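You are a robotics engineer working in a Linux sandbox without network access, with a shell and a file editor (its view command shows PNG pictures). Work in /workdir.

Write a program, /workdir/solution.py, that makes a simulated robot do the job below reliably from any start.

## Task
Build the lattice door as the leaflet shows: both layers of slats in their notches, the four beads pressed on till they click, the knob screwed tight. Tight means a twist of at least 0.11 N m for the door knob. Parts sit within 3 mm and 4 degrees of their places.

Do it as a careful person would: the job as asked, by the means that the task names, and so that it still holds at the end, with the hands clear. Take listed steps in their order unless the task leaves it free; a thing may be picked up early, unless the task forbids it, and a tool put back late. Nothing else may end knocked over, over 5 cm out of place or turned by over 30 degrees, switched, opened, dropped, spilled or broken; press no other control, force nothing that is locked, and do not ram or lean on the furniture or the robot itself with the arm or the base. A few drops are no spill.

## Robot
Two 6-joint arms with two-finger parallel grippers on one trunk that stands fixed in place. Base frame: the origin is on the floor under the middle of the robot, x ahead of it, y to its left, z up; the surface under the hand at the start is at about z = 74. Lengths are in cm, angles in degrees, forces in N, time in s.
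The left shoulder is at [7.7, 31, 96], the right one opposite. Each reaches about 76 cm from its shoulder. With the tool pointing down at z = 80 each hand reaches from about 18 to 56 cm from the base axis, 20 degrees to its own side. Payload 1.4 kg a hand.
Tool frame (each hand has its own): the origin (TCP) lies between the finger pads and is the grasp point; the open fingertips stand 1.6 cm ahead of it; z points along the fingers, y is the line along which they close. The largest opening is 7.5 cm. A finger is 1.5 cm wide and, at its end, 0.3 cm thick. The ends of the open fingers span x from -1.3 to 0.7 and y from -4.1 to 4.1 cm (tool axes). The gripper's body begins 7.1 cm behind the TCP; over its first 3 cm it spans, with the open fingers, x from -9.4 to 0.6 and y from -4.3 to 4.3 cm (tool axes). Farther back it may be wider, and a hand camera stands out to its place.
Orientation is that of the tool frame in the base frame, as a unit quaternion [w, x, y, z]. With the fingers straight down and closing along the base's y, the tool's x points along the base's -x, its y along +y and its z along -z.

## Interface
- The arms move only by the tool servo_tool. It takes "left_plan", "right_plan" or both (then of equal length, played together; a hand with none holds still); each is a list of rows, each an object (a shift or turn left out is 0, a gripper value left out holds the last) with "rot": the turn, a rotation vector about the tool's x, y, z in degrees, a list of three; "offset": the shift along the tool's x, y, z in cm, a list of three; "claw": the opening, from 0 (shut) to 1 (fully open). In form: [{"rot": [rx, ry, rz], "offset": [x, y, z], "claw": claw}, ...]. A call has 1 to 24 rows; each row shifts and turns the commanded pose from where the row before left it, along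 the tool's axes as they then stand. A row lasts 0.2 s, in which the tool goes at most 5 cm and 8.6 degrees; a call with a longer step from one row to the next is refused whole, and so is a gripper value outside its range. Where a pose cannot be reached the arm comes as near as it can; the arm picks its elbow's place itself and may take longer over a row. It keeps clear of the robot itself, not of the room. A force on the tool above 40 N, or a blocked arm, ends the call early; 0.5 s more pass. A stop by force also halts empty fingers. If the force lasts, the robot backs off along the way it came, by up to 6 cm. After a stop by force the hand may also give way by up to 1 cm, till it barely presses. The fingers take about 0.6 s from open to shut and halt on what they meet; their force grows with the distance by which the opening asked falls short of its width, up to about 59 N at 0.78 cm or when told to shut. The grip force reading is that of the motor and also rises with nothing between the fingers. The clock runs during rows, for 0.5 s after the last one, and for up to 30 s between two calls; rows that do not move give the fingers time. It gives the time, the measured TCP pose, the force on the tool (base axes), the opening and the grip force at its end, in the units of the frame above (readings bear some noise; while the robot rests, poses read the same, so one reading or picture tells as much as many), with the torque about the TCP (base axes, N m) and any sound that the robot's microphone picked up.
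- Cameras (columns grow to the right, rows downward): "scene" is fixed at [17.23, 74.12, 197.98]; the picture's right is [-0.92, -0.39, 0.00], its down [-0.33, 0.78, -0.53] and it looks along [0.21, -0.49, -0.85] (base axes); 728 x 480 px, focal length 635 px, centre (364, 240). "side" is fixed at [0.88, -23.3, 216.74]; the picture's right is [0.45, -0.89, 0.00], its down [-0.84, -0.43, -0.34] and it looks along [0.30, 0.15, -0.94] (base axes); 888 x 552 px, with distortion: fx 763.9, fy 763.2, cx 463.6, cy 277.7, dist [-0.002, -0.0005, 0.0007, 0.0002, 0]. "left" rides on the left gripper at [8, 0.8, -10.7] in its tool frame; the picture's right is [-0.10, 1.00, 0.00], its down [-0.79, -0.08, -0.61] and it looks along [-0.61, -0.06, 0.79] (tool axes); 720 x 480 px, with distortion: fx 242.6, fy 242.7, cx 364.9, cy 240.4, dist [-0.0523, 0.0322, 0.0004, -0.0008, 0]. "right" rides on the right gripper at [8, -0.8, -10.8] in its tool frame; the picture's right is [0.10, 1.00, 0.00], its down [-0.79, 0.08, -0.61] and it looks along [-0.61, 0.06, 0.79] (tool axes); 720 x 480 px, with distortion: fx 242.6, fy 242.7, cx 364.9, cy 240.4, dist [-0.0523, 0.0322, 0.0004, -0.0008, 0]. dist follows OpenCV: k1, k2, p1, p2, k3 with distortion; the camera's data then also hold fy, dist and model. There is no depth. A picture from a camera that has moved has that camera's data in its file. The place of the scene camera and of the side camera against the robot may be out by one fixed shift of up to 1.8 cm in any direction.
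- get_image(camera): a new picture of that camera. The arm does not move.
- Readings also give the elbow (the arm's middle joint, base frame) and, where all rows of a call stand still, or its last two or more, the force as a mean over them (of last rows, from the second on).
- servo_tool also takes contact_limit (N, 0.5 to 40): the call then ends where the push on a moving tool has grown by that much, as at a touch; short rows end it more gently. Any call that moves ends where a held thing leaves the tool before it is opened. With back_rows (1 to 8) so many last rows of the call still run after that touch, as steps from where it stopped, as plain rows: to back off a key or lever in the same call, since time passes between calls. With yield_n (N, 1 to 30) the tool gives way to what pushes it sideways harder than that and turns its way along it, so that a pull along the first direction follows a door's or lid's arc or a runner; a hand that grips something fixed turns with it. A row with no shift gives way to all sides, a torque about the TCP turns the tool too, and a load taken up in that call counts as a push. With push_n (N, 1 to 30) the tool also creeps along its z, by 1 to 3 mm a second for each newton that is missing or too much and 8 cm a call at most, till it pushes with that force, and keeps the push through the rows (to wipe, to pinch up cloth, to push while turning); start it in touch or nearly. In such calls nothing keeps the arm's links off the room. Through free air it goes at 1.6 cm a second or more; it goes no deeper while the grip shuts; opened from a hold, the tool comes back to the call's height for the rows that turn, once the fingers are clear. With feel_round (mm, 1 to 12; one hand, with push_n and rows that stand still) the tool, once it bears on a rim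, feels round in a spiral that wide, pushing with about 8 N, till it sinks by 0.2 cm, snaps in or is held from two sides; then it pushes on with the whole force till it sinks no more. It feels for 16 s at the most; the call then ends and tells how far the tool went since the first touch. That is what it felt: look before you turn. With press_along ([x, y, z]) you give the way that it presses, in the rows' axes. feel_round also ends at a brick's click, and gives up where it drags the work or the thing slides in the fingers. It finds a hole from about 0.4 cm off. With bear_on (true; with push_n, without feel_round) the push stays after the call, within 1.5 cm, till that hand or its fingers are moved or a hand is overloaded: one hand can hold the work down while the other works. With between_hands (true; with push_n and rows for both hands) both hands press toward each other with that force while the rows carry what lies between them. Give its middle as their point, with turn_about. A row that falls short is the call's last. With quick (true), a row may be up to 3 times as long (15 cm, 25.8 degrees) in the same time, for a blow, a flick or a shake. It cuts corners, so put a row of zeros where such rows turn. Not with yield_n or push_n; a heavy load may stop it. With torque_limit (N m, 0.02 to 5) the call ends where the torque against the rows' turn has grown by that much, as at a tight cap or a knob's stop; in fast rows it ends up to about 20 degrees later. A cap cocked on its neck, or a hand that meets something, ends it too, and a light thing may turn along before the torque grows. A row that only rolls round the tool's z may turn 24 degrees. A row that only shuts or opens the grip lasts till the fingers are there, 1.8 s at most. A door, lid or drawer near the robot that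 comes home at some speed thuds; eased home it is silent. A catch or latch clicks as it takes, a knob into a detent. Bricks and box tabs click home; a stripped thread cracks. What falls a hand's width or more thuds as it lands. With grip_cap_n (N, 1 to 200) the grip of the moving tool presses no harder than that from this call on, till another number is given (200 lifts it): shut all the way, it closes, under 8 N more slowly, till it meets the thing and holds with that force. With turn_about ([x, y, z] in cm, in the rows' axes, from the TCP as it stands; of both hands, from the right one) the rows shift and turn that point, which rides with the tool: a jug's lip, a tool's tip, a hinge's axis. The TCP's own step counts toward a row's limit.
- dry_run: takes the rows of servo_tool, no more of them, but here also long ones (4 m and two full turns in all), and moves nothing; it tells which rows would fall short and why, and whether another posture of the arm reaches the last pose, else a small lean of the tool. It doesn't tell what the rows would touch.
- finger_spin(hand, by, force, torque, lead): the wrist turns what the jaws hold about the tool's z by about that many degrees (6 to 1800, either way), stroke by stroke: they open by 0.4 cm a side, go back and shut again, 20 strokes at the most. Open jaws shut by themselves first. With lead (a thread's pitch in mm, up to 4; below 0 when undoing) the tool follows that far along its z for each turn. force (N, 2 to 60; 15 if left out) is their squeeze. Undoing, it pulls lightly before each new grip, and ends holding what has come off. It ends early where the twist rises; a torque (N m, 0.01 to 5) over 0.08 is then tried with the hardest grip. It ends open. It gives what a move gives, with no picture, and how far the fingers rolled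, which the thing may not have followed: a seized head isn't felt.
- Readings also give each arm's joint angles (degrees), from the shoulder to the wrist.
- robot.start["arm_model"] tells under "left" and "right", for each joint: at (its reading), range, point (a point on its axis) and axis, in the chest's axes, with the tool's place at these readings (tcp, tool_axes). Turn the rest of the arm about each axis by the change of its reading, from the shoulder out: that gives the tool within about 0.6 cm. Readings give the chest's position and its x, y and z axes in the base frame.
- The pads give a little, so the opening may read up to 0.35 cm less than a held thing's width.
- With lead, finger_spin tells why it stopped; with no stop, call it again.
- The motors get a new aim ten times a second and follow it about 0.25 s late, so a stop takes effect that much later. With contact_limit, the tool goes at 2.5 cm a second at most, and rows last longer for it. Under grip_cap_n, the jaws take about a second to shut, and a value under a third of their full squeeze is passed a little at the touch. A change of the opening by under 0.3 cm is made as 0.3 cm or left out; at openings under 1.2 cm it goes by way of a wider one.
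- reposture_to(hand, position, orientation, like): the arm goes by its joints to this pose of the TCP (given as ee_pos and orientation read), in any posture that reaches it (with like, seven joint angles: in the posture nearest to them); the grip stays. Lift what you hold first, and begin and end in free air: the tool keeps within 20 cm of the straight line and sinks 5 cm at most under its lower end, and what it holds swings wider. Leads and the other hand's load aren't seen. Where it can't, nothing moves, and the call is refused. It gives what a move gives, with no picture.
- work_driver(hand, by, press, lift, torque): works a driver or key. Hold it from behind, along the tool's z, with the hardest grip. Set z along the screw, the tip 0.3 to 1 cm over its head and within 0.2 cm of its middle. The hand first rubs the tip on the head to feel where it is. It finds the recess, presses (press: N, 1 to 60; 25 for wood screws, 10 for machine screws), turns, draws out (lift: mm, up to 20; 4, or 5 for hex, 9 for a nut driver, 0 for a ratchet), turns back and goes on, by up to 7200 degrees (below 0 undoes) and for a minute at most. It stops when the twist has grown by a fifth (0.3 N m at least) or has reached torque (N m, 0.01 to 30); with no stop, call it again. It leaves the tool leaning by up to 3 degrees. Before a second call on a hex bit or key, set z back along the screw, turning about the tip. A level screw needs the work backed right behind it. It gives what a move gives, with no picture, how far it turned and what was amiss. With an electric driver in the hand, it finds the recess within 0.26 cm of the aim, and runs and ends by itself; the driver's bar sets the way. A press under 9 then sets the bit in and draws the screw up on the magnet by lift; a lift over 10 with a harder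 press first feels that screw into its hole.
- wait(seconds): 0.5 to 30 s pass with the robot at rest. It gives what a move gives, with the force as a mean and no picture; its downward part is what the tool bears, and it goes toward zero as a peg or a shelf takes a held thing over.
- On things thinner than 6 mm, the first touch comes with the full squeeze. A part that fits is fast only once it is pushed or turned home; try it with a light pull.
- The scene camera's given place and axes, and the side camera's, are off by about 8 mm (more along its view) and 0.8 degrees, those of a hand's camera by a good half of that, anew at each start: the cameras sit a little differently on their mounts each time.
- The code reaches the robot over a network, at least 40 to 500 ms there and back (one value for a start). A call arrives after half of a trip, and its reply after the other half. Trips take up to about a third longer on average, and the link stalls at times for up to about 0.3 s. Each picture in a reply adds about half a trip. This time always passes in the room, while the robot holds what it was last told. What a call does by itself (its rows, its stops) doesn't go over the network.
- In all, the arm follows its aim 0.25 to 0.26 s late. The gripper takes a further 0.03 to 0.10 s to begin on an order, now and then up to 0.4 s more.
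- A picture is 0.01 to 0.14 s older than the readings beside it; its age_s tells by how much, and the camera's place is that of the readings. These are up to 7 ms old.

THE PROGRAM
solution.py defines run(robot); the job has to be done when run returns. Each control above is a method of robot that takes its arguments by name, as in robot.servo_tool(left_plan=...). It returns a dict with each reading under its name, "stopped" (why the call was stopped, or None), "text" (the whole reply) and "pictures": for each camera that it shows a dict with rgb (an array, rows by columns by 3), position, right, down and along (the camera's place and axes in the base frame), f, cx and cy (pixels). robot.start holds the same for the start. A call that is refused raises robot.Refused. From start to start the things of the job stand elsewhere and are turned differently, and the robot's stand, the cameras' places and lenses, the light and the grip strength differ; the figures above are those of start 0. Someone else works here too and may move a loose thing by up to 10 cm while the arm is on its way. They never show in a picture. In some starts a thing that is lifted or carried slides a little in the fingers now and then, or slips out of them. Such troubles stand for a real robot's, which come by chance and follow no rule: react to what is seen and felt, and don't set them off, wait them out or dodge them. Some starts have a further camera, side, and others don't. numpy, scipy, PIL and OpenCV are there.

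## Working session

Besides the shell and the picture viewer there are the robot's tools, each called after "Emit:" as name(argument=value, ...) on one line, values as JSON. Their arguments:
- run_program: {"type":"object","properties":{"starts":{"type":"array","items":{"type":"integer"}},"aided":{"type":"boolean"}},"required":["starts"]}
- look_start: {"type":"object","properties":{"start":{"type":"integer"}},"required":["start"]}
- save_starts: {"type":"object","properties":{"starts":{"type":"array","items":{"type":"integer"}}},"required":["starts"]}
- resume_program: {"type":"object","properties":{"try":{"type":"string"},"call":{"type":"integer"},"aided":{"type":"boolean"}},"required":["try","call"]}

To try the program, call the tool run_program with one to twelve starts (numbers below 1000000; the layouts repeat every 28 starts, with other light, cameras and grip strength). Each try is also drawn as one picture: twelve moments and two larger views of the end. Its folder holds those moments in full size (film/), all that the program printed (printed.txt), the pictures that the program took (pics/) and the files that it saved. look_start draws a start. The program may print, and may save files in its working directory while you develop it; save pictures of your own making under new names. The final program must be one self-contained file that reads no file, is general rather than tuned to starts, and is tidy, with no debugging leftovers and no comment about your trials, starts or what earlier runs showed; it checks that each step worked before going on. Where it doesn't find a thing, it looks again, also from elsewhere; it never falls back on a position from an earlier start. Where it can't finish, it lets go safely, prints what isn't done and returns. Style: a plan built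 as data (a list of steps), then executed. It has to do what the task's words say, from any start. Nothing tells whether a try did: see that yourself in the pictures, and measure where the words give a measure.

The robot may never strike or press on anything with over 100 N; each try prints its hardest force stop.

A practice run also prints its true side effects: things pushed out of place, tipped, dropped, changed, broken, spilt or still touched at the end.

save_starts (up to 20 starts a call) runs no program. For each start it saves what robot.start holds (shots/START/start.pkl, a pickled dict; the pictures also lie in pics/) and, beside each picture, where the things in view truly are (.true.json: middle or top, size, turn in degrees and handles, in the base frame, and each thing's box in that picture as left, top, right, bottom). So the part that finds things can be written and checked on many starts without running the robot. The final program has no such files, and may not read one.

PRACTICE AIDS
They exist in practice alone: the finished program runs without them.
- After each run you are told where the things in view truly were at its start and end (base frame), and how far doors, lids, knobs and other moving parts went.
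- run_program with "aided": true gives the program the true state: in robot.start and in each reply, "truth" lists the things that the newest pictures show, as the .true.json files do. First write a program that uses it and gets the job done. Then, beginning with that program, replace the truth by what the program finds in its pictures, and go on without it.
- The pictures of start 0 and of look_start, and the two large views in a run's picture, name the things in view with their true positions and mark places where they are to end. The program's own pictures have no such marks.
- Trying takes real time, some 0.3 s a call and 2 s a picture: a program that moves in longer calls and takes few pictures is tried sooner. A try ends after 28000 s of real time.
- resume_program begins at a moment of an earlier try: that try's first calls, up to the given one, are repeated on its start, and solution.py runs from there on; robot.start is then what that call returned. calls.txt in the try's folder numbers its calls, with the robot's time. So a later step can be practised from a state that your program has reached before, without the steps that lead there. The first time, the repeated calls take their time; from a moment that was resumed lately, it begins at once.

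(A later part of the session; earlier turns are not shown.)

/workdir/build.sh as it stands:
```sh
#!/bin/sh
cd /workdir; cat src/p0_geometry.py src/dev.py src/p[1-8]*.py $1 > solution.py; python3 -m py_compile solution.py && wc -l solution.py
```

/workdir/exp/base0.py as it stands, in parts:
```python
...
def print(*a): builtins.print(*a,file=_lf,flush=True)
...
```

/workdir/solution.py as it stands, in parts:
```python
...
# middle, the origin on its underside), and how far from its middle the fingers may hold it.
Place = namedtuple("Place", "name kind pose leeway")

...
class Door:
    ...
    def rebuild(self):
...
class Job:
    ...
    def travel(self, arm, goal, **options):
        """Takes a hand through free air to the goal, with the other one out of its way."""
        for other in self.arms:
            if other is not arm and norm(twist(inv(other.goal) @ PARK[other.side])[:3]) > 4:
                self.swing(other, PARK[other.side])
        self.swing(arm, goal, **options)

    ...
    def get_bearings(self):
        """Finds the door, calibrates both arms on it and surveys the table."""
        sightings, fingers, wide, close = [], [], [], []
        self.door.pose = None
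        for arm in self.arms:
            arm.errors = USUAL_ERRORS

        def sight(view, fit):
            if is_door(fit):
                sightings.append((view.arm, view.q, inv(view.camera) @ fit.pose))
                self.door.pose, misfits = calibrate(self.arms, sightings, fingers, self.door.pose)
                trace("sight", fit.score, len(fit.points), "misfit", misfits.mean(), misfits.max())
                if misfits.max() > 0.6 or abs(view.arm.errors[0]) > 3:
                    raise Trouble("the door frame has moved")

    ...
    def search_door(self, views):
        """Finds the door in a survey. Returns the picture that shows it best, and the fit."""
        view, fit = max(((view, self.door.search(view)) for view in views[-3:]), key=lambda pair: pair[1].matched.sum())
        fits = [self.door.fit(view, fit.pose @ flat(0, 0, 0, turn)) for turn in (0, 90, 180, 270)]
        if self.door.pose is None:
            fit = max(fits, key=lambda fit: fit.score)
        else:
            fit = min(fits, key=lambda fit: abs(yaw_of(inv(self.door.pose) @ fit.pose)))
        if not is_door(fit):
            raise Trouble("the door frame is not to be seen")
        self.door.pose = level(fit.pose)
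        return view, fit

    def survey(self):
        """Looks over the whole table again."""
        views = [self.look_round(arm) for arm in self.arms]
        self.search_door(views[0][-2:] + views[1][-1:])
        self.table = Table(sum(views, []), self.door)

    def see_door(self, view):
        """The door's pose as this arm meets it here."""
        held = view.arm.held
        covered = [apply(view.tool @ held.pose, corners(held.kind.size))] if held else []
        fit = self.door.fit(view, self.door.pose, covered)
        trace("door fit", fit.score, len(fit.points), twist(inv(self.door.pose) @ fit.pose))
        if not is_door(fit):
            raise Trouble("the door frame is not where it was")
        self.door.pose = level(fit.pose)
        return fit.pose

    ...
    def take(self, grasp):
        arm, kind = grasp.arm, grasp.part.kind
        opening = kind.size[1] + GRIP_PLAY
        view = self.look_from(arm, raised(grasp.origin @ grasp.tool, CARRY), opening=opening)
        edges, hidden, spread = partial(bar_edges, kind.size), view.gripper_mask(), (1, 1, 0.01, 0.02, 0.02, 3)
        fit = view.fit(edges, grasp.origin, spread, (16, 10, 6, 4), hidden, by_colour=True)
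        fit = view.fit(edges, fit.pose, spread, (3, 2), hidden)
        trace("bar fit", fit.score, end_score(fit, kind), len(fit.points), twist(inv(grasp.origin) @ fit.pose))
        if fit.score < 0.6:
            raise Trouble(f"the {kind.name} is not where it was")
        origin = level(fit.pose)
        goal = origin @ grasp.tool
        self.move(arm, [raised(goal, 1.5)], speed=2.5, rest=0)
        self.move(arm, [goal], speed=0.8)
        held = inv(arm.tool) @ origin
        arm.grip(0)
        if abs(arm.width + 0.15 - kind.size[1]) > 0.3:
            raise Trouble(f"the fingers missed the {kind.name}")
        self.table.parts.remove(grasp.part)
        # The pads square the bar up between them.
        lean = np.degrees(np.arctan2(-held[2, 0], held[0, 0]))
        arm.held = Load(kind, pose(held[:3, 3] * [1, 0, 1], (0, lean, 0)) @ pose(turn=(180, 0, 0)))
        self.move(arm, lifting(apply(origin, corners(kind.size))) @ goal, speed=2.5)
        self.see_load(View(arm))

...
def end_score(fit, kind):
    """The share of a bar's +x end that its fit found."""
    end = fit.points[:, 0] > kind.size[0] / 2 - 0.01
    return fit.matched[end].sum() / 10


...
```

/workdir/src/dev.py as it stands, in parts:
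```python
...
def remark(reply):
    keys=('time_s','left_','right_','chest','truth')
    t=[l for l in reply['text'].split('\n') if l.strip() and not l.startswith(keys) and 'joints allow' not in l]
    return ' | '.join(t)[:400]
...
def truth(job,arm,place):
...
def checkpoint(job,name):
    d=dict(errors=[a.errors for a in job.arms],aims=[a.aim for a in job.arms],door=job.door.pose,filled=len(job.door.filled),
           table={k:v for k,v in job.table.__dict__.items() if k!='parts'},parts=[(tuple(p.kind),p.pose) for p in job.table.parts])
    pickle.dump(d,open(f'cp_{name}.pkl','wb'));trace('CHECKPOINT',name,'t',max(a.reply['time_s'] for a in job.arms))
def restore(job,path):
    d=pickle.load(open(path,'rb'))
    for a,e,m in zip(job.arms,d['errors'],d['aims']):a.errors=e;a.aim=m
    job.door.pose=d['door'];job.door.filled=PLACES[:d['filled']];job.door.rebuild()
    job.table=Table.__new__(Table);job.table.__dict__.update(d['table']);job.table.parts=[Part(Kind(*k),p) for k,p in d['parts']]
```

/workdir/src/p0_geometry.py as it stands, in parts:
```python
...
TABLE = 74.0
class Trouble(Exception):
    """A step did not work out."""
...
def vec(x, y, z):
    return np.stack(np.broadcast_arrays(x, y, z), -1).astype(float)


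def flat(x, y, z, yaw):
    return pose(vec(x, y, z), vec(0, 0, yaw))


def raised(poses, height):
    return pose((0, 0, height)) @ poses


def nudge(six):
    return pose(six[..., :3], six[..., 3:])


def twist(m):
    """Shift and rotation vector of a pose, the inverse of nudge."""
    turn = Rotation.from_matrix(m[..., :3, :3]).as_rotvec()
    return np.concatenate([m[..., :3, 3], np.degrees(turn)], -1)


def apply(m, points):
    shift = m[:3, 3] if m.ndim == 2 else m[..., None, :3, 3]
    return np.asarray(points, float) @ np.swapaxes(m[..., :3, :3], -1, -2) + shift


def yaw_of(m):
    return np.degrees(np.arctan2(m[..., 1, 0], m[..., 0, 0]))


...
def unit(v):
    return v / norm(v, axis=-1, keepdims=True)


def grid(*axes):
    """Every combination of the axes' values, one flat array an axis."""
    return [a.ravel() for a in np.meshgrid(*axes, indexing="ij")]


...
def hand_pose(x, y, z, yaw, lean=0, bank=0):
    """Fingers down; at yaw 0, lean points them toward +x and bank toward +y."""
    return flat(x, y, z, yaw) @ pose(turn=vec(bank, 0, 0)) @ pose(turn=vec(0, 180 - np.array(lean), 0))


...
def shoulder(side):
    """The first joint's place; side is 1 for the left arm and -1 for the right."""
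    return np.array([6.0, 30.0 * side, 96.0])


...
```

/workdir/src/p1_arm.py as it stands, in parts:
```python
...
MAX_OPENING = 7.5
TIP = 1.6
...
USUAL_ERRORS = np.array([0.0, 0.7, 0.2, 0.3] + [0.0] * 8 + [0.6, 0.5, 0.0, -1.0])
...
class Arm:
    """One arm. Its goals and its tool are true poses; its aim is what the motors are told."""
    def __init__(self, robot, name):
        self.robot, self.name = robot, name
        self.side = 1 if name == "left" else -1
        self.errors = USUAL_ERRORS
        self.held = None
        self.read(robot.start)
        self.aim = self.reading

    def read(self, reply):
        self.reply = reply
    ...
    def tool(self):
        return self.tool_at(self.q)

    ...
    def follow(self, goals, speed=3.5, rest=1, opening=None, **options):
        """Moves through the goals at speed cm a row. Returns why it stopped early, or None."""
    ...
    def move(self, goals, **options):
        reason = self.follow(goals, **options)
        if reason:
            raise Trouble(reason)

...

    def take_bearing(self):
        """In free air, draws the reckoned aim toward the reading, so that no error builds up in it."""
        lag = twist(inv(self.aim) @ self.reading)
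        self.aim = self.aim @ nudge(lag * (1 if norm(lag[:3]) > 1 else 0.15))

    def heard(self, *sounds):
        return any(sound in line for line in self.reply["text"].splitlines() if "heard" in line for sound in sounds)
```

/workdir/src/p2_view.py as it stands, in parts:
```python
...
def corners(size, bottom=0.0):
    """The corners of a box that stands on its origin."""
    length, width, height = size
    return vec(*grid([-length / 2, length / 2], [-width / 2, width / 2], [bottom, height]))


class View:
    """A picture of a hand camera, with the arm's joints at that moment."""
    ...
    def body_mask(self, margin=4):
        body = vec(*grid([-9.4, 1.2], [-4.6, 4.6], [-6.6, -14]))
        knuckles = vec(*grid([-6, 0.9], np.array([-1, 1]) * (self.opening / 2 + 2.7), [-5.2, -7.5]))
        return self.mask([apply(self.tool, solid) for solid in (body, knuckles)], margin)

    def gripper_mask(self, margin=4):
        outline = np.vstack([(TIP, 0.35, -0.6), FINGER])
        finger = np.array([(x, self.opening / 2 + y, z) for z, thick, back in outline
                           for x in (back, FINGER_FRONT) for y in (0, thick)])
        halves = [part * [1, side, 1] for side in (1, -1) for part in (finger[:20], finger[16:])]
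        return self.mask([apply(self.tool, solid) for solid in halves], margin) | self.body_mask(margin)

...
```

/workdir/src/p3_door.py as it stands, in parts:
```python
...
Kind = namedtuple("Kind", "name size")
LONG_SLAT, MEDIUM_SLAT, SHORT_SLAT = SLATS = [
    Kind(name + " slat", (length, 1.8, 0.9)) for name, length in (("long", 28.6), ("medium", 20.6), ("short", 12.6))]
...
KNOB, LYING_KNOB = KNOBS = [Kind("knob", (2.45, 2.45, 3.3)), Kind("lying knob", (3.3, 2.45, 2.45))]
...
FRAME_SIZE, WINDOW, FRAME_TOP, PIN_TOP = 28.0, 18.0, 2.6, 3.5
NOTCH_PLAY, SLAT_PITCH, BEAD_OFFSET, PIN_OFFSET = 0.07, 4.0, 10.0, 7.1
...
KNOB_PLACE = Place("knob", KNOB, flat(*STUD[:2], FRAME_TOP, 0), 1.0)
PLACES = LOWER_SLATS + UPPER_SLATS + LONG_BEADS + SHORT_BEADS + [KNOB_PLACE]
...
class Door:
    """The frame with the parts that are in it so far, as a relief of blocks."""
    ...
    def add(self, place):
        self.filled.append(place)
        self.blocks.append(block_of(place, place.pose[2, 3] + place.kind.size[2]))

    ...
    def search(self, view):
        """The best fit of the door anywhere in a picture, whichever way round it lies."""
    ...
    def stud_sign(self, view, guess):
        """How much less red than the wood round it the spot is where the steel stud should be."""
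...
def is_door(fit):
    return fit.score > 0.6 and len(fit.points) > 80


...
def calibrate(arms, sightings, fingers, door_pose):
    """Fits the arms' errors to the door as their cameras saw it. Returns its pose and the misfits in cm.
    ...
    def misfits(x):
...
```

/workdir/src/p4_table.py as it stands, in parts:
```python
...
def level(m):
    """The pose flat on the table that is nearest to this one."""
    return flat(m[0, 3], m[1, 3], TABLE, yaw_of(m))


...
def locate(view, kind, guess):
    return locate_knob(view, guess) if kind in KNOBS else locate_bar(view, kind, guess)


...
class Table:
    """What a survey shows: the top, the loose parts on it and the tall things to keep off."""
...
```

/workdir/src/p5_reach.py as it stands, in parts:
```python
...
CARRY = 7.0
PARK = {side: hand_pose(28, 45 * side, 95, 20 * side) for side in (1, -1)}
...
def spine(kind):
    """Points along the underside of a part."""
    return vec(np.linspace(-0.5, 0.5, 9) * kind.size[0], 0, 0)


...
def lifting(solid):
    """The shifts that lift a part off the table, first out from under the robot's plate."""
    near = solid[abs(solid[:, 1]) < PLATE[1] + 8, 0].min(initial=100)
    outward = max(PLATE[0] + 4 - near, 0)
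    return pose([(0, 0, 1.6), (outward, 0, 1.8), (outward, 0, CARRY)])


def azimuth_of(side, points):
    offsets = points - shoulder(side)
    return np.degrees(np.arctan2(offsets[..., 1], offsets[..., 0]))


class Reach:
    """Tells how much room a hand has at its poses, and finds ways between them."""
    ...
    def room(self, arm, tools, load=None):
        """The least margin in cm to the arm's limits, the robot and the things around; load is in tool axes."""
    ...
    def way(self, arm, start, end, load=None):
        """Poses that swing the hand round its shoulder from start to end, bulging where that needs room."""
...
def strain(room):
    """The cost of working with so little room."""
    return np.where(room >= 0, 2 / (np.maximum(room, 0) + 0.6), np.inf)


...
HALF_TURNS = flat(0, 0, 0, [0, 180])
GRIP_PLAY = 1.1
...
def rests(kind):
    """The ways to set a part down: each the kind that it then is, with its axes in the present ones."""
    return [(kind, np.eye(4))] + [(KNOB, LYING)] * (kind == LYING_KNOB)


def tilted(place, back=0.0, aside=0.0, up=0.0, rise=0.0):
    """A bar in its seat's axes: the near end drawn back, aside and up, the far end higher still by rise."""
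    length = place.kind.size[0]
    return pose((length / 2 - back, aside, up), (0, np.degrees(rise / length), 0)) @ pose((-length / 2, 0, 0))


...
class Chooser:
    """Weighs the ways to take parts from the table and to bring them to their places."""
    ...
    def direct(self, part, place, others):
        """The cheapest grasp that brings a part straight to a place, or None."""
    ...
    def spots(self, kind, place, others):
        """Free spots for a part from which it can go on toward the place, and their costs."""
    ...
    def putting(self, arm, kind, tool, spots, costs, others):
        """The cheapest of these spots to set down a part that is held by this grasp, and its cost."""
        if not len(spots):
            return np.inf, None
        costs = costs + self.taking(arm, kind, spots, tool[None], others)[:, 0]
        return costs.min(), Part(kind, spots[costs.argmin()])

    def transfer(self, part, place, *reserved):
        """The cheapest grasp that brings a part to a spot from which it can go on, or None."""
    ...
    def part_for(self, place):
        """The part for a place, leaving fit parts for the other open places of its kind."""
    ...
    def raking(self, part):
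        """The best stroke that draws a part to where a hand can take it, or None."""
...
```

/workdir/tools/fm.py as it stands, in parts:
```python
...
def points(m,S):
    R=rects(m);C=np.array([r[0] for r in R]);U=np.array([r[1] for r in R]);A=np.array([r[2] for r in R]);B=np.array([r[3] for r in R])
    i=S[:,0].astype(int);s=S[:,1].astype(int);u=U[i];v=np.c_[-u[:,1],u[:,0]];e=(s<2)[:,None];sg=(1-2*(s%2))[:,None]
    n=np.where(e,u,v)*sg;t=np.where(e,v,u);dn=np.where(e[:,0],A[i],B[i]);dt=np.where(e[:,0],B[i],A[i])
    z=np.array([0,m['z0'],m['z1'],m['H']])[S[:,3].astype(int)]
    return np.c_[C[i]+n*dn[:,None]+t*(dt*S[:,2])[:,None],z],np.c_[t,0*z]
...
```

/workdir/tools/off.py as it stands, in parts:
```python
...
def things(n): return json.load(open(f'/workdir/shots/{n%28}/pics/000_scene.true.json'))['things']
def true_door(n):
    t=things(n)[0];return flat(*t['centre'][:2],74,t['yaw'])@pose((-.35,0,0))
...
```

```bash
cd /workdir; grep -h lag runs/015_start15/log.txt | cut -c1-120 | sed -n '30,62p'; grep -v lag runs/015_start15/log.txt | tail -32 | cut -c1-150
```

```text
left t 82 at [36.34 39.48 75.88] lag [0.11 0.01 0.17] [-0.13 -0.1  -0.25] w 3.50 
left t 83 at [36.38 39.46 75.89] lag [ 0.15 -0.01  0.18] [-0.25 -0.21 -0.23] w 2.29 
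left t 84 at [36.12 39.35 82.46] lag [-0.11 -0.12 -0.26] [ 0.12  0.35 -0.27] w 2.29 
left t 88 at [43.84  4.73 83.1 ] lag [ 0.16 -0.03  0.21] [-0.18 -0.14 -0.27] w 2.29 
left t 92 at [43.72  4.78 79.66] lag [ 0.03  0.03 -0.13] [ 0.26  0.1  -0.07] w 2.29 
left t 97 at [43.63  4.74 79.55] lag [-0.15 -0.09 -0.27] [ 0.3   0.12 -0.24] w 2.29 
left t 101 at [43.62  4.78 79.51] lag [-0.08  0.07 -0.27] [ 0.25  0.18 -0.15] w 2.29 
left t 103 at [43.77  4.61 79.46] lag [ 0.07 -0.09  0.18] [-0.08 -0.14 -0.12] w 2.29 
left t 104 at [43.72  4.69 79.  ] lag [ 0.02 -0.01  0.12] [-0.08  0.02 -0.12] w 2.29 
left t 105 at [43.74  4.7  78.66] lag [ 0.04 -0.01  0.08] [-0.24  0.03 -0.1 ] w 2.29 
left t 106 at [43.74  4.69 78.66] lag [ 0.04 -0.02  0.08] [-0.24  0.03 -0.1 ] w 2.29 
left t 108 at [43.76  4.71 78.61] lag [0.07 0.01 0.54] [-0.24  0.03 -0.1 ] w 2.29 
left t 109 at [43.76  4.69 78.62] lag [ 0.07 -0.01  1.05] [-0.24  0.03 -0.1 ] w 2.29 
left t 110 at [43.76  4.67 78.59] lag [ 0.07 -0.02  1.52] [-0.24  0.03 -0.1 ] w 2.29 
left t 112 at [43.74  4.66 78.55] lag [ 0.05 -0.03  1.98] [-0.32 -0.05 -0.09] w 2.29 
left t 113 at [43.74  4.66 78.52] lag [ 0.06 -0.02  2.45] [-0.32 -0.05 -0.09] w 2.29 
left t 114 at [43.76  4.66 78.49] lag [ 0.08 -0.02  2.92] [-0.32 -0.05 -0.09] w 2.29 
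left t 116 at [43.77  4.66 78.45] lag [ 0.09 -0.01  3.38] [-0.32 -0.05 -0.09] w 2.29 
left t 117 at [43.77  4.67 78.39] lag [0.09 0.   3.83] [-0.4  -0.13 -0.09] w 2.29 
left t 118 at [43.77  4.67 78.39] lag [0.09 0.   3.83] [-0.4  -0.13 -0.09] w 2.29 
left t 120 at [43.75  4.69 78.68] lag [ 0.05 -0.02  0.1 ] [-0.24 -0.14 -0.1 ] w 2.29 
left t 121 at [43.81  4.59 78.65] lag [ 0.11 -0.12  0.07] [-0.16  0.1  -0.11] w 3.49 
left t 122 at [43.71  4.64 83.1 ] lag [ 0.01 -0.07 -0.49] [ 0.42  0.49 -0.17] w 3.49 
left t 123 at [43.71  4.64 83.1 ] lag [ 0.01 -0.07 -0.49] [ 0.42  0.49 -0.17] w 3.49 
left t 127 at [28.22 44.98 94.8 ] lag [ 0.22 -0.02 -0.2 ] [-0.01  0.06  0.28] w 3.49 
right t 129 at [ 31.71 -38.57  83.01] lag [ 0.08 -0.21  0.28] [-0.13  0.    0.5 ] w 3.50 
right t 130 at [ 31.36 -38.39  77.34] lag [0.03 0.04 0.12] [-0.01 -0.15  0.28] w 3.50 
right t 131 at [ 31.44 -38.46  75.89] lag [ 0.12 -0.03  0.17] [-0.   -0.26  0.39] w 3.50 
right t 132 at [ 31.47 -38.51  75.88] lag [ 0.15 -0.08  0.16] [-0.04 -0.15  0.05] w 2.30 
right t 134 at [ 31.19 -38.39  82.42] lag [-0.14  0.04 -0.31] [-0.26  0.77  0.05] w 2.30 
right t 138 at [23.86 -3.87 82.96] lag [ 0.07 -0.07  0.05] [0.28 0.24 0.09] w 2.30 
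right t 142 at [23.78 -3.86 79.73] lag [-0.02 -0.05 -0.08] [0.04 0.16 0.11] w 2.30 
down -3.5 [ 7.05 -0.08 -0.13 -7.15 -0.11 -0.12] F [-1.4, 1.4, 14.1]
down -4.0 [ 7.06 -0.08 -0.19 -7.14 -0.12 -0.15] F [-1.9, 1.5, 16.4]
view 30 left
TRUTH long bead [0.12 0.01 0.1 ] yaw 0.00 tilt 0 z [76.7, 77.8] frame [34.3, 0.2, 75.8] -89.00
view 31 left
TRUTH long bead [0.12 0.01 0.2 ] yaw 0.00 tilt 0 z [76.8, 77.8] frame [34.3, 0.2, 75.8] -89.00
CHECKPOINT 1 t 123.10
costs [3.84]
===== long bead [ -0. -10.] grasp 3.49 right [ 35.93 -38.36] [ 4.31  0.    1.72 -0.   10.   -0.  ]
way 15 0 0 lack 0.00
way 6 0 0 lack 0.00
view 32 right
bar fit 1.00 1.10 142 [ 0.3   0.04 -0.    0.   -0.01  0.36]
view 33 right
load fit [ 0.86  1.1  -0.01 -0.02 -0.06] [ 0.75  1.1  -0.05  0.56  3.88] [ 0.75  1.1  -0.04  0.53  3.62] 
way 13 0 0 lack 0.00
view 34 right
load fit [ 0.51  0.9   0.01  0.01 -0.  ] [ 0.61  1.1  -0.19  1.91 12.52] [ 0.57  1.1  -0.03  2.66 19.46] SLID
door fit 0.94 296 [-0.13 -0.1   0.    0.05 -0.09  0.06]
Traceback (most recent call last):
  File "solution.py", line 1139, in run
    job.fill(place)
    ~~~~~~~~^^^^^^^
  File "solution.py", line 1113, in fill
    (self.lay_slat if place.kind in SLATS else self.press_bead)(grasp.arm, place, grasp.turn)
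    ~~~~~~~~~~~~~~~~~~~~~~~~~~~~~~~~~~~~~~~~~~~~~~~~~~~~~~~~~~~^^^^^^^^^^^^^^^^^^^^^^^^^^^^^^
  File "solution.py", line 1087, in press_bead
    door = self.see_door(view)
  File "solution.py", line 1000, in see_door
    raise Trouble("the door frame is not where it was")
<run_path>.Trouble: the door frame is not where it was
```

```bash
cd /workdir; python3 - <<'E'
p='src/p1_arm.py';s=open(p).read()
s=s.replace('''        self.aim = self.reading

    def read''','''        self.aim, self.aim_doubt = self.reading, 0.0

    def read''')
s=s.replace('''                self.aim = self.reading
                return reply''','''                self.lose_aim()
                return reply''')
a=s.index('    def take_bearing');b=s.index('    def heard')
s=s[:a]+'''    def lose_aim(self):
        """Notes that the robot itself has changed the aim."""
        self.aim, self.aim_doubt = self.reading, 1.0

    def recover_aim(self):
        """In free air, draws a doubtful aim toward the reading, less each time."""
        lag = twist(inv(self.aim) @ self.reading)
        if norm(lag[:3]) > 1:
            self.aim_doubt = 1.0
        self.aim = self.aim @ nudge(self.aim_doubt * lag)
        self.aim_doubt = max(0.6 * self.aim_doubt, min(self.aim_doubt, 0.15))

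    def call(self, control, **arguments):
        """Runs one of the robot's own controls, which leaves the aim somewhere else. Returns its text."""
        self.read(getattr(self.robot, control)(**arguments))
        self.lose_aim()
        trace(self.name, "t %.0f" % self.reply["time_s"], control, self.tool[:3, 3], "w", self.width, self.reply[self.name + "_ft_force"], remark(self.reply))
        return self.reply["text"]

'''+s[b:]
open(p,'w').write(s)
E
cat > src/p6_job.py <<'E'
# ---------------------------------------------------------------- looking and handling

# Where the left hand looks from in a survey: x, y, z, yaw, lean. The right hand mirrors it.
SURVEY = [(28, 45, 95, 20, 0), (42, 50, 102, 20, 30), (42, 24, 102, -8, 30),
          (28, 22, 95, -15, 0), (28, 4, 95, -25, 0), (38, 4, 101, -20, 22)]
# Close looks at the door for the calibration: distance short of its middle, z, yaw, lean, bank.
CLOSE_LOOKS = [(4, 86, 0, 20, 0), (10, 86, 60, 0, 0), (8, 88, 0, 10, 20), (10, 86, -60, 0, 0), (8, 88, 0, 10, -20), (10, 84, 0, 0, 0)]

# What a hand holds: the part's kind and its pose in tool axes.
Load = namedtuple("Load", "kind pose")


def squared(held):
    """A part's pose in tool axes once the pads have squared it up between them."""
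    across = held[:3, 1] * np.sign(held[1, 1])
    return pose(held[:3, 3] * [1, 0, 1], np.degrees(np.cross(across, (0, 1, 0)))) @ pose(-held[:3, 3]) @ held


def end_score(fit, kind):
    """The share of a bar's +x end that its fit found."""
    return fit.matched[fit.points[:, 0] > kind.size[0] / 2 - 0.01].sum() / 10


class Bench:
    """The arms, and what they have found out about the door and the table."""

    def __init__(self, robot):
        self.arms = [Arm(robot, name) for name in ("left", "right")]
        self.door, self.table = Door(), None

    @property
    def reach(self):
        return Reach(self.door, self.table)

    @property
    def chooser(self):
        return Chooser(self.arms, self.reach)

    def swing(self, arm, goal, **options):
        load = arm.held and apply(arm.held.pose, spine(arm.held.kind))
        arm.move(self.reach.way(arm, arm.goal, goal, load), speed=4.5, **options)
        arm.recover_aim()

    def park(self, arm):
        if norm(twist(inv(arm.goal) @ PARK[arm.side])[:3]) > 4:
            self.swing(arm, PARK[arm.side])

    def travel(self, arm, goal, **options):
        """Takes a hand through free air to the goal, with the other one out of its way."""
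        self.park(next(other for other in self.arms if other is not arm))
        self.swing(arm, goal, **options)

    def look_from(self, arm, goal, **options):
        self.travel(arm, goal, **options)
        return View(arm)

    def look_round(self, arm):
        return [self.look_from(arm, hand_pose(x, y * arm.side, z, yaw * arm.side, lean), opening=MAX_OPENING)
                for x, y, z, yaw, lean in SURVEY]

    def facing_door(self, arm, short, z, yaw, lean, bank):
        """A pose on the line from the shoulder to the door's middle, short of it and within easy reach."""
        middle = self.door.pose[:3, 3]
        radius = min(norm((middle - shoulder(arm.side))[:2]) - short, 52 if lean > 15 else 46)
        return flat(*shoulder(arm.side)[:2], 0, azimuth_of(arm.side, middle)) @ hand_pose(radius, 0, z, yaw, lean, bank)

    def get_bearings(self):
        """Finds the door, calibrates both arms on it and surveys the table."""
        sightings, fingers, wide, close = [], [], [], []
        self.door.pose = None
        for arm in self.arms:
            arm.errors = USUAL_ERRORS

        def sight(view, fit):
            if is_door(fit) and len(fit.points) > 200:
                sightings.append((view.arm, view.q, inv(view.camera) @ fit.pose))
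                self.door.pose, misfits = calibrate(self.arms, sightings, fingers, self.door.pose)
                trace("sight", fit.score, len(fit.points), "misfit", misfits.mean(), misfits.max())
                if misfits.max() > 0.6 or abs(view.arm.errors[0]) > 3:
                    raise Trouble("the door frame has moved")

        for arm in self.arms:
            views = self.look_round(arm)
            fingers += [(arm, tip) for tip in map(locate_fingers, views) if tip is not None]
            view, fit = self.search_door(views[-3:])
            sight(view, fit)
            for look in CLOSE_LOOKS:
                close.append(self.look_from(arm, self.facing_door(arm, *look)))
                sight(close[-1], self.door.fit(close[-1], self.door.pose))
            for other in views[2:]:
                if other is not view:
                    sight(other, self.door.fit(other, self.door.pose))
            if sum(seer is arm for seer, _, _ in sightings) < 5:
                raise Trouble("the door frame is not seen well enough")
            wide += views
        self.door.pose = max(self.door.pose @ HALF_TURNS, key=lambda way: sum(self.door.stud_sign(view, way) for view in close))
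        self.table = Table(wide, self.door)
        trace("door", self.door.pose[:2, 3], yaw_of(self.door.pose), [arm.errors for arm in self.arms])

    def search_door(self, views):
        """Finds the door in these pictures. Returns the one that shows it best, and the fit."""
        view, fit = max(((view, self.door.search(view)) for view in views), key=lambda pair: pair[1].matched.sum())
        turned = fit.pose @ flat(0, 0, 0, [0, 90, 180, 270])
        if self.door.pose is not None:
            turned = turned[[abs(yaw_of(inv(self.door.pose) @ turned)).argmin()]]
        fit = max((self.door.fit(view, guess) for guess in turned), key=lambda fit: fit.score)
        trace("door search", fit.score, len(fit.points), fit.pose[:3, 3], yaw_of(fit.pose))
        if not is_door(fit):
            raise Trouble("the door frame is not to be seen")
        self.door.pose = level(fit.pose)
        return view, fit

    def survey(self):
        """Looks over the whole table again."""
        left, right = (self.look_round(arm) for arm in self.arms)
        self.search_door(left[-2:] + right[-2:])
        self.table = Table(left + right, self.door)

    def see_door(self, view):
        """The door's pose as this arm meets it here."""
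        held = view.arm.held
        covered = [apply(view.tool @ held.pose, corners(held.kind.size))] if held else []
        fit = self.door.fit(view, self.door.pose, covered)
        trace("door fit", fit.score, len(fit.points), twist(inv(self.door.pose) @ fit.pose))
        if not is_door(fit):
            raise Trouble("the door frame is not where it was")
        self.door.pose = level(fit.pose)
        return fit.pose

    def see_load(self, view):
        """Measures how a bar lies in the fingers, where it may have slid."""
        arm = view.arm
        kind, held = arm.held
        fit_bar = partial(view.fit, partial(bar_edges, kind.size), hidden=view.body_mask(0), pivot=inv(held)[:3, 3])
        guess, loose = view.tool @ held, (0.6, 0.03, 0.4, 0.1, 6, 0.4)
        steady = fit_bar(guess, (0.4, 0.03, 0.02, 0.1, 0.2, 0.4), (5, 3, 2))
        slid = [fit_bar(start, loose, (8, 5, 3, 2)) for start in (guess, fit_bar(guess, loose, (24, 14, 8), by_colour=True).pose)]
        fit = max([steady._replace(score=steady.score + 0.12)] + [fit for fit in slid if fit.score > 0.7],
                  key=lambda fit: fit.score + 0.2 * end_score(fit, kind))
        trace("load fit", *[np.r_[f.score, end_score(f, kind), twist(inv(guess) @ f.pose)[[0, 2, 4]]] for f in [steady] + slid], "SLID" * (fit.pose is not steady.pose))
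        arm.held = Load(kind, inv(view.tool) @ fit.pose)

    def sight_part(self, arm, part, origin, goal, opening):
        """Looks at a part from above the goal. Returns how far it is from where it was thought to be."""
        found = locate(self.look_from(arm, raised(goal, CARRY), opening=opening), part.kind, origin)
        if not found:
            raise Trouble(f"the {part.kind.name} is not where it was")
        part.kind, part.pose = found.kind, found.pose
        return found.pose @ inv(origin)

    def take(self, grasp):
        """Takes a part from the table. Returns False if it lies otherwise than the grasp expects."""
        arm, part, kind = grasp.arm, grasp.part, grasp.part.kind
        goal = grasp.origin @ grasp.tool
        change = self.sight_part(arm, part, grasp.origin, goal, kind.size[1] + GRIP_PLAY)
        if part.kind != kind or abs(yaw_of(change)) > 12 or self.reach.room(arm, change @ goal) < -0.6:
            return False
        arm.move([raised(change @ goal, 1.5)], speed=2.5, rest=0)
        arm.move([change @ goal], speed=0.8)
        self.table.parts.remove(part)
        self.grip(arm, kind, part.pose)
        arm.move(lifting(part.solid) @ change @ goal, speed=2.5)
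        if kind not in KNOBS:
            self.see_load(View(arm))
        return True

    def grip(self, arm, kind, where):
        held = squared(inv(arm.tool) @ where)
        arm.grip(0)
        if abs(arm.width + 0.15 - kind.size[1]) > 0.3:
            arm.grip(max(arm.width, kind.size[1]) + GRIP_PLAY)
            raise Trouble(f"the fingers missed the {kind.name}")
        arm.held = Load(kind, held)

    def release(self, arm):
        kind, arm.held = arm.held.kind, None
        arm.grip(kind.size[1] + GRIP_PLAY)

    def rise(self, arm):
        arm.move([raised(arm.goal, max(TABLE + CARRY + 1.7 - arm.goal[2, 3], 0))], speed=2)

    def put_down(self, arm, spot):
        axes = dict(rests(arm.held.kind))[spot.kind]
        goal = spot.pose @ inv(arm.held.pose @ axes)
        self.travel(arm, raised(goal, CARRY))
        arm.move([raised(goal, 1)], speed=2, rest=0)
        arm.move([raised(goal, -0.25)], speed=0.4)
        self.table.parts.append(spot)
        self.release(arm)
        self.rise(arm)

    def drag(self, arm, start, shift, push=0.0):
        """Sets the shut fingertips down at start, push cm deeper than that, and moves them by the shift."""
        arm.move([raised(start, 1)], speed=2, rest=0)
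        arm.move([raised(start, -push)], speed=0.5)
        arm.move([pose(shift) @ raised(start, -push)], speed=0.8, rest=2)
        arm.move([pose(-0.6 * unit(shift) * (not push)) @ arm.tool], speed=1)
        self.rise(arm)

    def rake(self, part):
        """Draws a part that no hand can take over the table, with the fingertips on its top."""
        drag = self.chooser.raking(part)
        if not drag:
            raise Trouble(f"the {part.kind.name} is out of reach")
        trace("RAKE", drag.arm.name, drag.cost, drag.tool[:3, 3], drag.tool[:3, 2], drag.shift)
        change = self.sight_part(drag.arm, part, part.pose, drag.tool, 0)
        start = pose(apply(change, drag.tool[:3, 3] + TIP * drag.tool[:3, 2]) - drag.tool[:3, 3] - TIP * drag.tool[:3, 2]) @ drag.tool
        self.drag(drag.arm, start, drag.shift, push=1.2)
        self.survey()

    def fetch(self, place):
        """Gets the part for a place into a hand that can bring it there. Returns the grasp."""
        for _ in range(8):
            chooser = self.chooser
            part = chooser.part_for(place)
            grasp = chooser.direct(part, place, chooser.others(part)) or chooser.transfer(part, place)
            trace("=====", place.name, place.pose[:2, 3], part.kind.name, part.pose[:2, 3], *([grasp.cost, grasp.arm.name, twist(grasp.tool @ pose(turn=(180, 0, 0)))] if grasp else []), *(["SPOT", grasp.spot.kind.name, grasp.spot.pose[:2, 3], yaw_of(grasp.spot.pose)] if grasp and grasp.spot else []))
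            if not grasp:
                self.rake(part)
            elif self.take(grasp):
                if not grasp.spot:
                    return grasp
                self.put_down(grasp.arm, grasp.spot)
        raise Trouble(f"no hand can bring a {place.kind.name} to its place")

    def regain(self):
        """After trouble: lifts the hands, sets down what they still hold and looks over the table."""
        for arm in self.arms:
            arm.follow([])
            if arm.held and abs(arm.width + 0.15 - arm.held.kind.size[1]) > 0.4:
                self.release(arm)
            arm.lose_aim() if norm(twist(inv(arm.aim) @ arm.reading)[:3]) > 8 else None
            self.rise(arm)
            if arm.held:
                chooser, kind = self.chooser, arm.held.kind
                others = chooser.others(None)
                _, spot = chooser.putting(arm, kind, inv(arm.held.pose), *chooser.spots(kind, None, others), others)
                self.put_down(arm, spot)
        if self.table:
            self.survey()


E
cat > src/p7_steps.py <<'E'
# ---------------------------------------------------------------- the steps

class Seat:
    """A place as one arm meets it with a part in its fingers."""

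    def __init__(self, bench, place, grasp):
        self.bench, self.place, self.arm, self.turn = bench, place, grasp.arm, grasp.turn
        self.door = bench.door.pose

    @property
    def pose(self):
        return self.door @ self.place.pose @ self.turn

    def goal(self, **how):
        return self.pose @ tilted(self.place, **how) @ inv(self.arm.held.pose)

    def offset(self):
        """The held part's pose in the seat's axes, as the readings give it."""
        return inv(self.pose) @ self.arm.tool @ self.arm.held.pose

    def hover(self, up, **how):
        """Brings the part to this height over the seat, and measures there both the part and the door."""
        self.bench.travel(self.arm, self.goal(up=CARRY - self.place.pose[2, 3], **how))
        self.arm.move([self.goal(up=up, **how)], speed=2)
        view = View(self.arm)
        if self.place.kind != KNOB:
            self.bench.see_load(view)
        self.door = self.bench.see_door(view)

    def is_filled(self):
        """Looks from aside whether both halves of a bar's top lie where they should."""
        arm, size = self.arm, self.place.kind.size
        above = self.pose @ pose((0, 0, 8))
        x, y, z = above[:3, 3]
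        back, turn, lean = grid([0, 4, 8], [55, 90, 125, -55, -90, -125], [0, 15, 30])
        tools = hand_pose(x, y, z, yaw_of(above) + turn, lean) @ pose(vec(back, 0, 0))
        away = norm(twist(inv(arm.goal) @ tools)[:, 3:], axis=1)
        costs = strain(self.bench.reach.room(arm, tools)) + away / 40 + lean / 20 + abs(back - 4) / 6
        view = self.bench.look_from(arm, tools[costs.argmin()], opening=MAX_OPENING)
        self.door = self.bench.see_door(view)
        fit = view.fit(partial(bar_edges, size, outline_only=False), self.pose, (0.08, 0.06, 0.03, 0.3, 0.1, 0.2), (3, 2), view.gripper_mask())
        halves = [fit.matched[fit.points[:, 0] * end > size[0] / 6] for end in (1, -1)]
        trace("CHECK", [(len(half), round(float(half.mean()), 2)) for half in halves if len(half)], twist(inv(self.pose) @ fit.pose))
        return all(half.sum() >= 0.3 * len(half) for half in halves)


def lay_slat(bench, place):
    """Slides a slat's near end into its notch, then lets the far end drop into the other."""
    seat = Seat(bench, place, bench.fetch(place))
    arm, width, depth = seat.arm, place.kind.size[1], FRAME_TOP - place.pose[2, 3]
    back, outward = (3.3, 0) if place.kind == LONG_SLAT else (0.95, seat.turn[1, 1])
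    ready = dict(back=back, aside=-0.3 * outward, rise=1.6)
    for _ in range(3):
        seat.hover(depth + 1.0, **ready)
        arm.move([seat.goal(up=depth + 0.4, **ready), seat.goal(up=depth - 0.85, **ready)], speed=0.5)
        trace("near end", twist(pose((-place.kind.size[0] / 2, 0, 0)) @ seat.offset() @ pose((place.kind.size[0] / 2, 0, 0))))
        arm.move([seat.goal(back=way, aside=0.3 * outward, up=depth - 0.85, rise=1.6) for way in (back, -0.5)], speed=0.5)
        rest = seat.goal(back=-0.4, up=-0.1, rise=depth - 0.3)
        arm.move([rest], speed=0.4)
        trace("near end", twist(pose((-place.kind.size[0] / 2, 0, 0)) @ seat.offset() @ pose((place.kind.size[0] / 2, 0, 0))))
        lying, arm.held = arm.tool @ arm.held.pose, None
        arm.grip(width + 0.35)
        arm.move([rest @ pose((0, side, 0)) for side in (0.45, -0.45, 0)], speed=0.25)
        arm.grip(width + GRIP_PLAY)
        bench.rise(arm)
        filled = seat.is_filled()
        truth(bench, arm, place)
        if filled:
            return bench.door.add(place)
        bench.travel(arm, raised(rest, CARRY - 1), opening=width + GRIP_PLAY)
        arm.move([rest], speed=1)
        bench.grip(arm, place.kind, lying)
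        bench.rise(arm)
    raise Trouble(f"the {place.name} does not drop into its notches")


# Where a bead is tried in turn if it stands on its pins: along, across and turned.
BEAD_TRIES = [(0, 0, 0), (0.2, 0, 0), (-0.2, 0, 0), (0, 0.2, 0), (0, -0.2, 0), (0, 0, 1.3), (0, 0, -1.3),
              (0.2, 0.2, 0), (-0.2, -0.2, 0), (0.2, -0.2, 0), (-0.2, 0.2, 0), (0.4, 0, 0), (-0.4, 0, 0)]


def press_bead(bench, place):
    """Lowers a bead over its two pins and presses it till it clicks."""
    seat = Seat(bench, place, bench.fetch(place))
    arm = seat.arm
    seat.hover(1.5)
    for along, across, yaw in BEAD_TRIES:
        over = seat.pose @ flat(along, across, 0, yaw) @ inv(arm.held.pose)
        arm.move([raised(over, 1.6), raised(over, 0.9)], speed=0.4)
        trace("over pins", apply(seat.offset(), [(PIN_OFFSET, 0, 0), (-PIN_OFFSET, 0, 0)]).ravel())
        arm.move([raised(over, -0.7)], speed=0.3, rest=2)
        trace("on pins", apply(seat.offset(), [(PIN_OFFSET, 0, 0), (-PIN_OFFSET, 0, 0)]).ravel())
        if seat.offset()[2, 3] < 0.45:
            break
        arm.move([raised(over, 1.6)], speed=1)
    else:
        raise Trouble(f"the {place.name} does not find its pins")
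    clicked = False
    for depth in range(2, 11):
        arm.move([raised(over, -depth)], speed=0.5, rest=2)
        force = arm.reply[arm.name + "_ft_force"]
        trace("press", depth, apply(seat.offset(), [(PIN_OFFSET, 0, 0), (-PIN_OFFSET, 0, 0)]).ravel(), force)
        clicked |= arm.heard("snap", "click")
        if force[2] > (23 if clicked else 31):
            break
    arm.move([over], speed=1.5)
    if not clicked:
        raise Trouble(f"the {place.name} does not click")
    bench.release(arm)
    bench.rise(arm)
    seat.is_filled()
    truth(bench, arm, place)
    bench.door.add(place)


def screw_knob(bench, place):
    """Sets the knob on its stud and spins it till it is tight."""
    seat = Seat(bench, place, bench.fetch(place))
    arm = seat.arm
    seat.hover(2)
    arm.move([seat.goal(up=1.3), seat.goal(up=0.6)], speed=0.3, rest=2)
    trace("knob", twist(seat.offset()))
    truth(bench, arm, place)


E
python3 - <<'E'
p='/workdir/src/dev.py';s=open(p).read()
s=s.replace("job.door.filled=PLACES[:d['filled']];job.door.rebuild()","[job.door.add(p) for p in PLACES[:d['filled']]]")
s=s.replace("d=dict(errors=","d=dict(held=[a.held and (tuple(a.held[0]),a.held[1]) for a in job.arms],doubt=[a.aim_doubt for a in job.arms],errors=")
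s=s.replace("    job.door.pose=d['door']","    for a,h,u in zip(job.arms,d.get('held',[None]*2),d.get('doubt',[0,0])):a.held=h and Load(Kind(*h[0]),h[1]);a.aim_doubt=u\n    job.door.pose=d['door']")
s=s.replace("trace('CHECKPOINT',name,'t',","trace('CHECKPOINT',name,'call',CALLS[0],'t',")
s+='''CALLS=[0]
class Counted:
    def __init__(s,r):s.r=r;s.start=r.start;s.Refused=r.Refused
    def __getattr__(s,n):
        def f(**k):
            CALLS[0]+=1;return getattr(s.r,n)(**k)
        return f


'''
open(p,'w').write(s)
E
cat > exp/e10.py <<'E'
def run(robot):
    bench = Bench(Counted(robot))
    try:
        bench.get_bearings()
        checkpoint(bench,0)
        screw_knob(bench,KNOB_PLACE)
        checkpoint(bench,1)
    except Exception:
        trace(traceback.format_exc());print(traceback.format_exc()[-300:])
E
./build.sh exp/e10.py
cat > tools/t10.py <<'E'
exec(open('tools/off.py').read())
import os
for run in sorted(glob.glob('runs/010_*')):
    n=int(run.split('start')[1])
    arms,V=load(run,own=False)
    last={v.name:v for v in V}
    for a in arms:a.errors=last[a.name].errors
    door=Door();door.pose=true_door(n)
    W=[v for v in V if v.number in(1,2,3,4,5,6,13,14,15,16,17,18)]
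    tr=trace
    def trace(*a):
        if a[0]=='knob fit':tr(*a)
    t0=time.time();T=Table(W,door);trace=tr
    k=[p for p in T.parts if p.kind in KNOBS];t=things(n)[-1]
    print(n,len(T.parts),[(p.kind.name,p.pose[:2,3],round(float(yaw_of(p.pose)))) for p in k],t['centre'],t['yaw'],'%.1fs'%(time.time()-t0))
    pickle.dump(dict(errors=[a.errors for a in arms],table={k:v for k,v in T.__dict__.items() if k!='parts'},parts=[(tuple(p.kind),p.pose) for p in T.parts]),open(f'v/table{n}.pkl','wb'))
E
python3 tools/t10.py
```

```text
1467 solution.py
knob fit lying knob [ 0.56 -0.1   1.89] contrast 1.15 [772, 1174, 1166, 1146, 1136, 1143, 1173]
0 7 [('lying knob', array([45.23, 27.51]), 2)] [36.7, 0.7, 75.2] -68.0 2.9s
knob fit lying knob [ -0.63   3.51 151.51] contrast 1.22 [529, 1200, 969, 1099, 1201, 1201, 1201]
10 11 [('lying knob', array([ 37.63, -57.64]), 152)] [36.5, 47.8, 75.2] 114.0 3.1s
knob fit lying knob [ -6.24   2.68 255.28] contrast 0.00 [1984, 2080, 2074, 2082, 1963, 2106, 2074]
knob fit lying knob [-2.06  2.32 22.41] contrast 0.38 [3657, 3854, 3854, 3851, 3630, 3366, 3383]
knob fit lying knob [ -5.07   0.55 301.73] contrast 0.22 [3319, 3370, 3112, 3363, 3385, 3425, 3357]
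knob fit knob [-6.88 -1.3   0.  ] contrast 0.19 [2403, 2269, 2333, 2346, 2242, 2359, 2110]
knob fit lying knob [-11.13   5.41  63.82] contrast 0.11 [842, 850, 1161, 1114, 871, 841, 939]
knob fit knob [-8.07  5.61  0.  ] contrast 0.30 [2183, 2120, 2121, 2104, 2150, 2138, 2105]
12 13 [('lying knob', array([ 57.33, -27.9 ]), 0)] [29.1, 8.1, 75.2] -114.0 3.4s
knob fit lying knob [-0.   -0.   -2.95] contrast 1.66 [1692, 2648, 2650, 2310, 2310, 2310, 2649]
15 11 [('lying knob', array([21.85, 44.29]), -3)] [21.8, 43.4, 75.2] 179.0 3.2s
knob fit lying knob [ -0.53  -0.34 293.53] contrast 1.63 [389, 909, 843, 843, 842, 909, 909]
22 15 [('lying knob', array([41.4 , 53.03]), -66)] [41.5, 53.9, 75.2] 113.0 2.8s
knob fit lying knob [ 0.6  -0.19 -1.33] contrast 1.18 [904, 1322, 1284, 1273, 1283, 1271, 1321]
25 12 [('lying knob', array([43.83, 26.75]), -1)] [34.0, 33.3, 75.2] 136.0 3.7s
knob fit lying knob [-16.78   1.63 497.82] contrast 0.01 [876, 875, 886, 877, 873, 865, 888]
knob fit lying knob [-14.65   0.85  80.77] contrast 0.15 [1009, 966, 1041, 624, 1013, 587, 989]
knob fit lying knob [-15.02  -0.58 162.83] contrast 0.49 [984, 994, 933, 989, 949, 967, 955]
knob fit knob [-13.81   4.52   0.  ] contrast 0.15 [1428, 1405, 1325, 1385, 1369, 1412, 1264]
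knob fit knob [-11.88  -0.65   0.  ] contrast 0.23 [1947, 1901, 1819, 1932, 1936, 1911, 1937]
26 11 [('lying knob', array([75.48,  3.91]), 0)] [35.9, 49.4, 75.2] -171.0 3.4s
knob fit lying knob [ -0.13  -0.08 138.7 ] contrast 1.65 [1126, 1481, 1675, 1674, 1669, 1478, 1477]
27 10 [('lying knob', array([29.68, 26.88]), 139)] [29.8, 26.1, 75.2] -42.0 3.1s
knob fit lying knob [ -0.03   0.08 231.57] contrast 1.70 [1212, 1741, 1752, 1752, 2008, 2008, 2008]
3 15 [('lying knob', array([28.09, 38.46]), -128)] [27.8, 39.0, 75.2] 53.0 2.5s
5 5 [] [32.0, 35.6, 75.2] 7.0 2.6s
knob fit lying knob [ -2.71  -5.14 236.73] contrast 1.17 [860, 1264, 1199, 1344, 1143, 1143, 1262]
6 12 [('lying knob', array([ 36.9 , -69.92]), -123)] [46.2, 9.8, 75.2] 100.0 3.1s
knob fit lying knob [ 12.78   5.97 197.68] contrast 0.57 [-43, -413, -398, -398, -241, -1, -406]
knob fit knob [-15.74   4.47   0.  ] contrast 0.20 [792, 594, 771, 780, 748, 602, 562]
knob fit knob [-6.88  2.75  0.  ] contrast 0.46 [881, 759, 755, 680, 685, 687, 768]
knob fit knob [-16.62   8.29   0.  ] contrast 0.18 [424, 412, 421, 423, 396, 418, 418]
knob fit lying knob [-19.61   5.46 433.79] contrast 0.34 [416, 526, 440, 525, 504, 527, 521]
7 15 [('lying knob', array([ 96.38, -29.7 ]), 0)] [33.1, 49.9, 75.2] -42.0 3.5s
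```

```bash
cd /workdir; cat tools/t3.py; echo ----; cat tools/t4.py
```

```text
exec(open('tools/off.py').read())
def survey(n):
    arms,V=load(f'runs/010_start{n}');D=Door();t=time.time()
    sight=[];fing=[]
    for a,vs in zip(arms,(V[:12],V[12:])):
        fing+=[(a,x) for x in (locate_fingers(v,a) for v in vs[:6]) if x is not None]
        f,v=max(((D.search(v),v) for v in vs[4:6]),key=lambda p:p[0].matched.sum())
        g=f.pose
        if D.pose is None:
            opts=[D.fit(v,g@flat(0,0,0,90*k)) for k in range(2)]
            o=[round(x.score,2) for x in opts];g=max(opts,key=lambda f:f.score).pose;D.pose=g
        else: g=g@flat(0,0,0,90*round((yaw_of(D.pose)-yaw_of(g))/90))
        sight.append((a,v.q,inv(v.camera)@D.fit(v,g).pose));D.pose,m=calibrate(arms,sight,fing,D.pose)
        sc=[]
        for w in vs[6:]+vs[2:6]:
            if w is v:continue
            f=D.fit(w,D.pose);sc.append(round(f.score,2))
            if f.score>.6 and len(f.points)>400:
                sight.append((a,w.q,inv(w.camera)@f.pose));D.pose,m=calibrate(arms,sight,fing,D.pose)
        print("  min %.2f"%min(sc),end="")
    st=[sum(D.stud_sign(v,D.pose@flat(0,0,0,90*k)) for v in V[6:12]+V[18:]) for k in range(4)]
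    D.pose=D.pose@flat(0,0,0,90*np.argmax(st))
    print(n,o,np.array(st),'err',twist(inv(true_door(n))@D.pose)[[0,1,5]],'mis',np.array([m.mean(),m.max()]),'%.1fs'%(time.time()-t))

    return [a.errors for a in arms],D.pose
pickle.dump({n:survey(n) for n in(0,5,6,12,15,22,25,26,27,7,10,3)},open('v/cal.pkl','wb'))
----
exec(open('tools/off.py').read())
ims=[];C=pickle.load(open('v/cal.pkl','rb'));G=[];K=[]
def trace(*a):G.append((a[1],a[5],a[7],a[9])) if a[0]=='found' else K.append(a[1])
for n in C:
    arms,V=load(f'runs/010_start{n}')
    for a,e in zip(arms,C[n][0]):a.errors=e
    D=Door();D.pose=C[n][1];t=time.time();Tb=Table(V[:6]+V[12:18],D);P=Tb.parts
    T=things(n)[1:];bad=[];E=[]
    for p in P:
        k=min(T,key=lambda o:norm(np.array(o['centre'][:2])-p.pose[:2,3]));d=norm(np.array(k['centre'][:2])-p.pose[:2,3])
        if p.kind.name not in k['name'] or d>3:bad.append((p.kind.name,p.pose[:2,3],k['name'],round(d,1)))
        else:E.append(d)
    print(n,len(E),'max %.1f'%max(E),bad,'%.1fs'%(time.time()-t),K[-1])
    im=np.dstack([(Tb.to_tall==0)*255,Tb.top*128,np.any([footprint(p.solid) for p in P]+[footprint(D.solid)],0)*255])
    ims.append(im[::-2,::-2].astype(np.uint8))
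for k in SLATS+BEADS:
    g=np.array([x[1:] for x in G if x[0]==k.name]);print(k.name,g.min(0),g.max(0))
cv2.imwrite('v/a.png',np.vstack([np.hstack(ims[i:i+4]) for i in(0,4,8)]))
```

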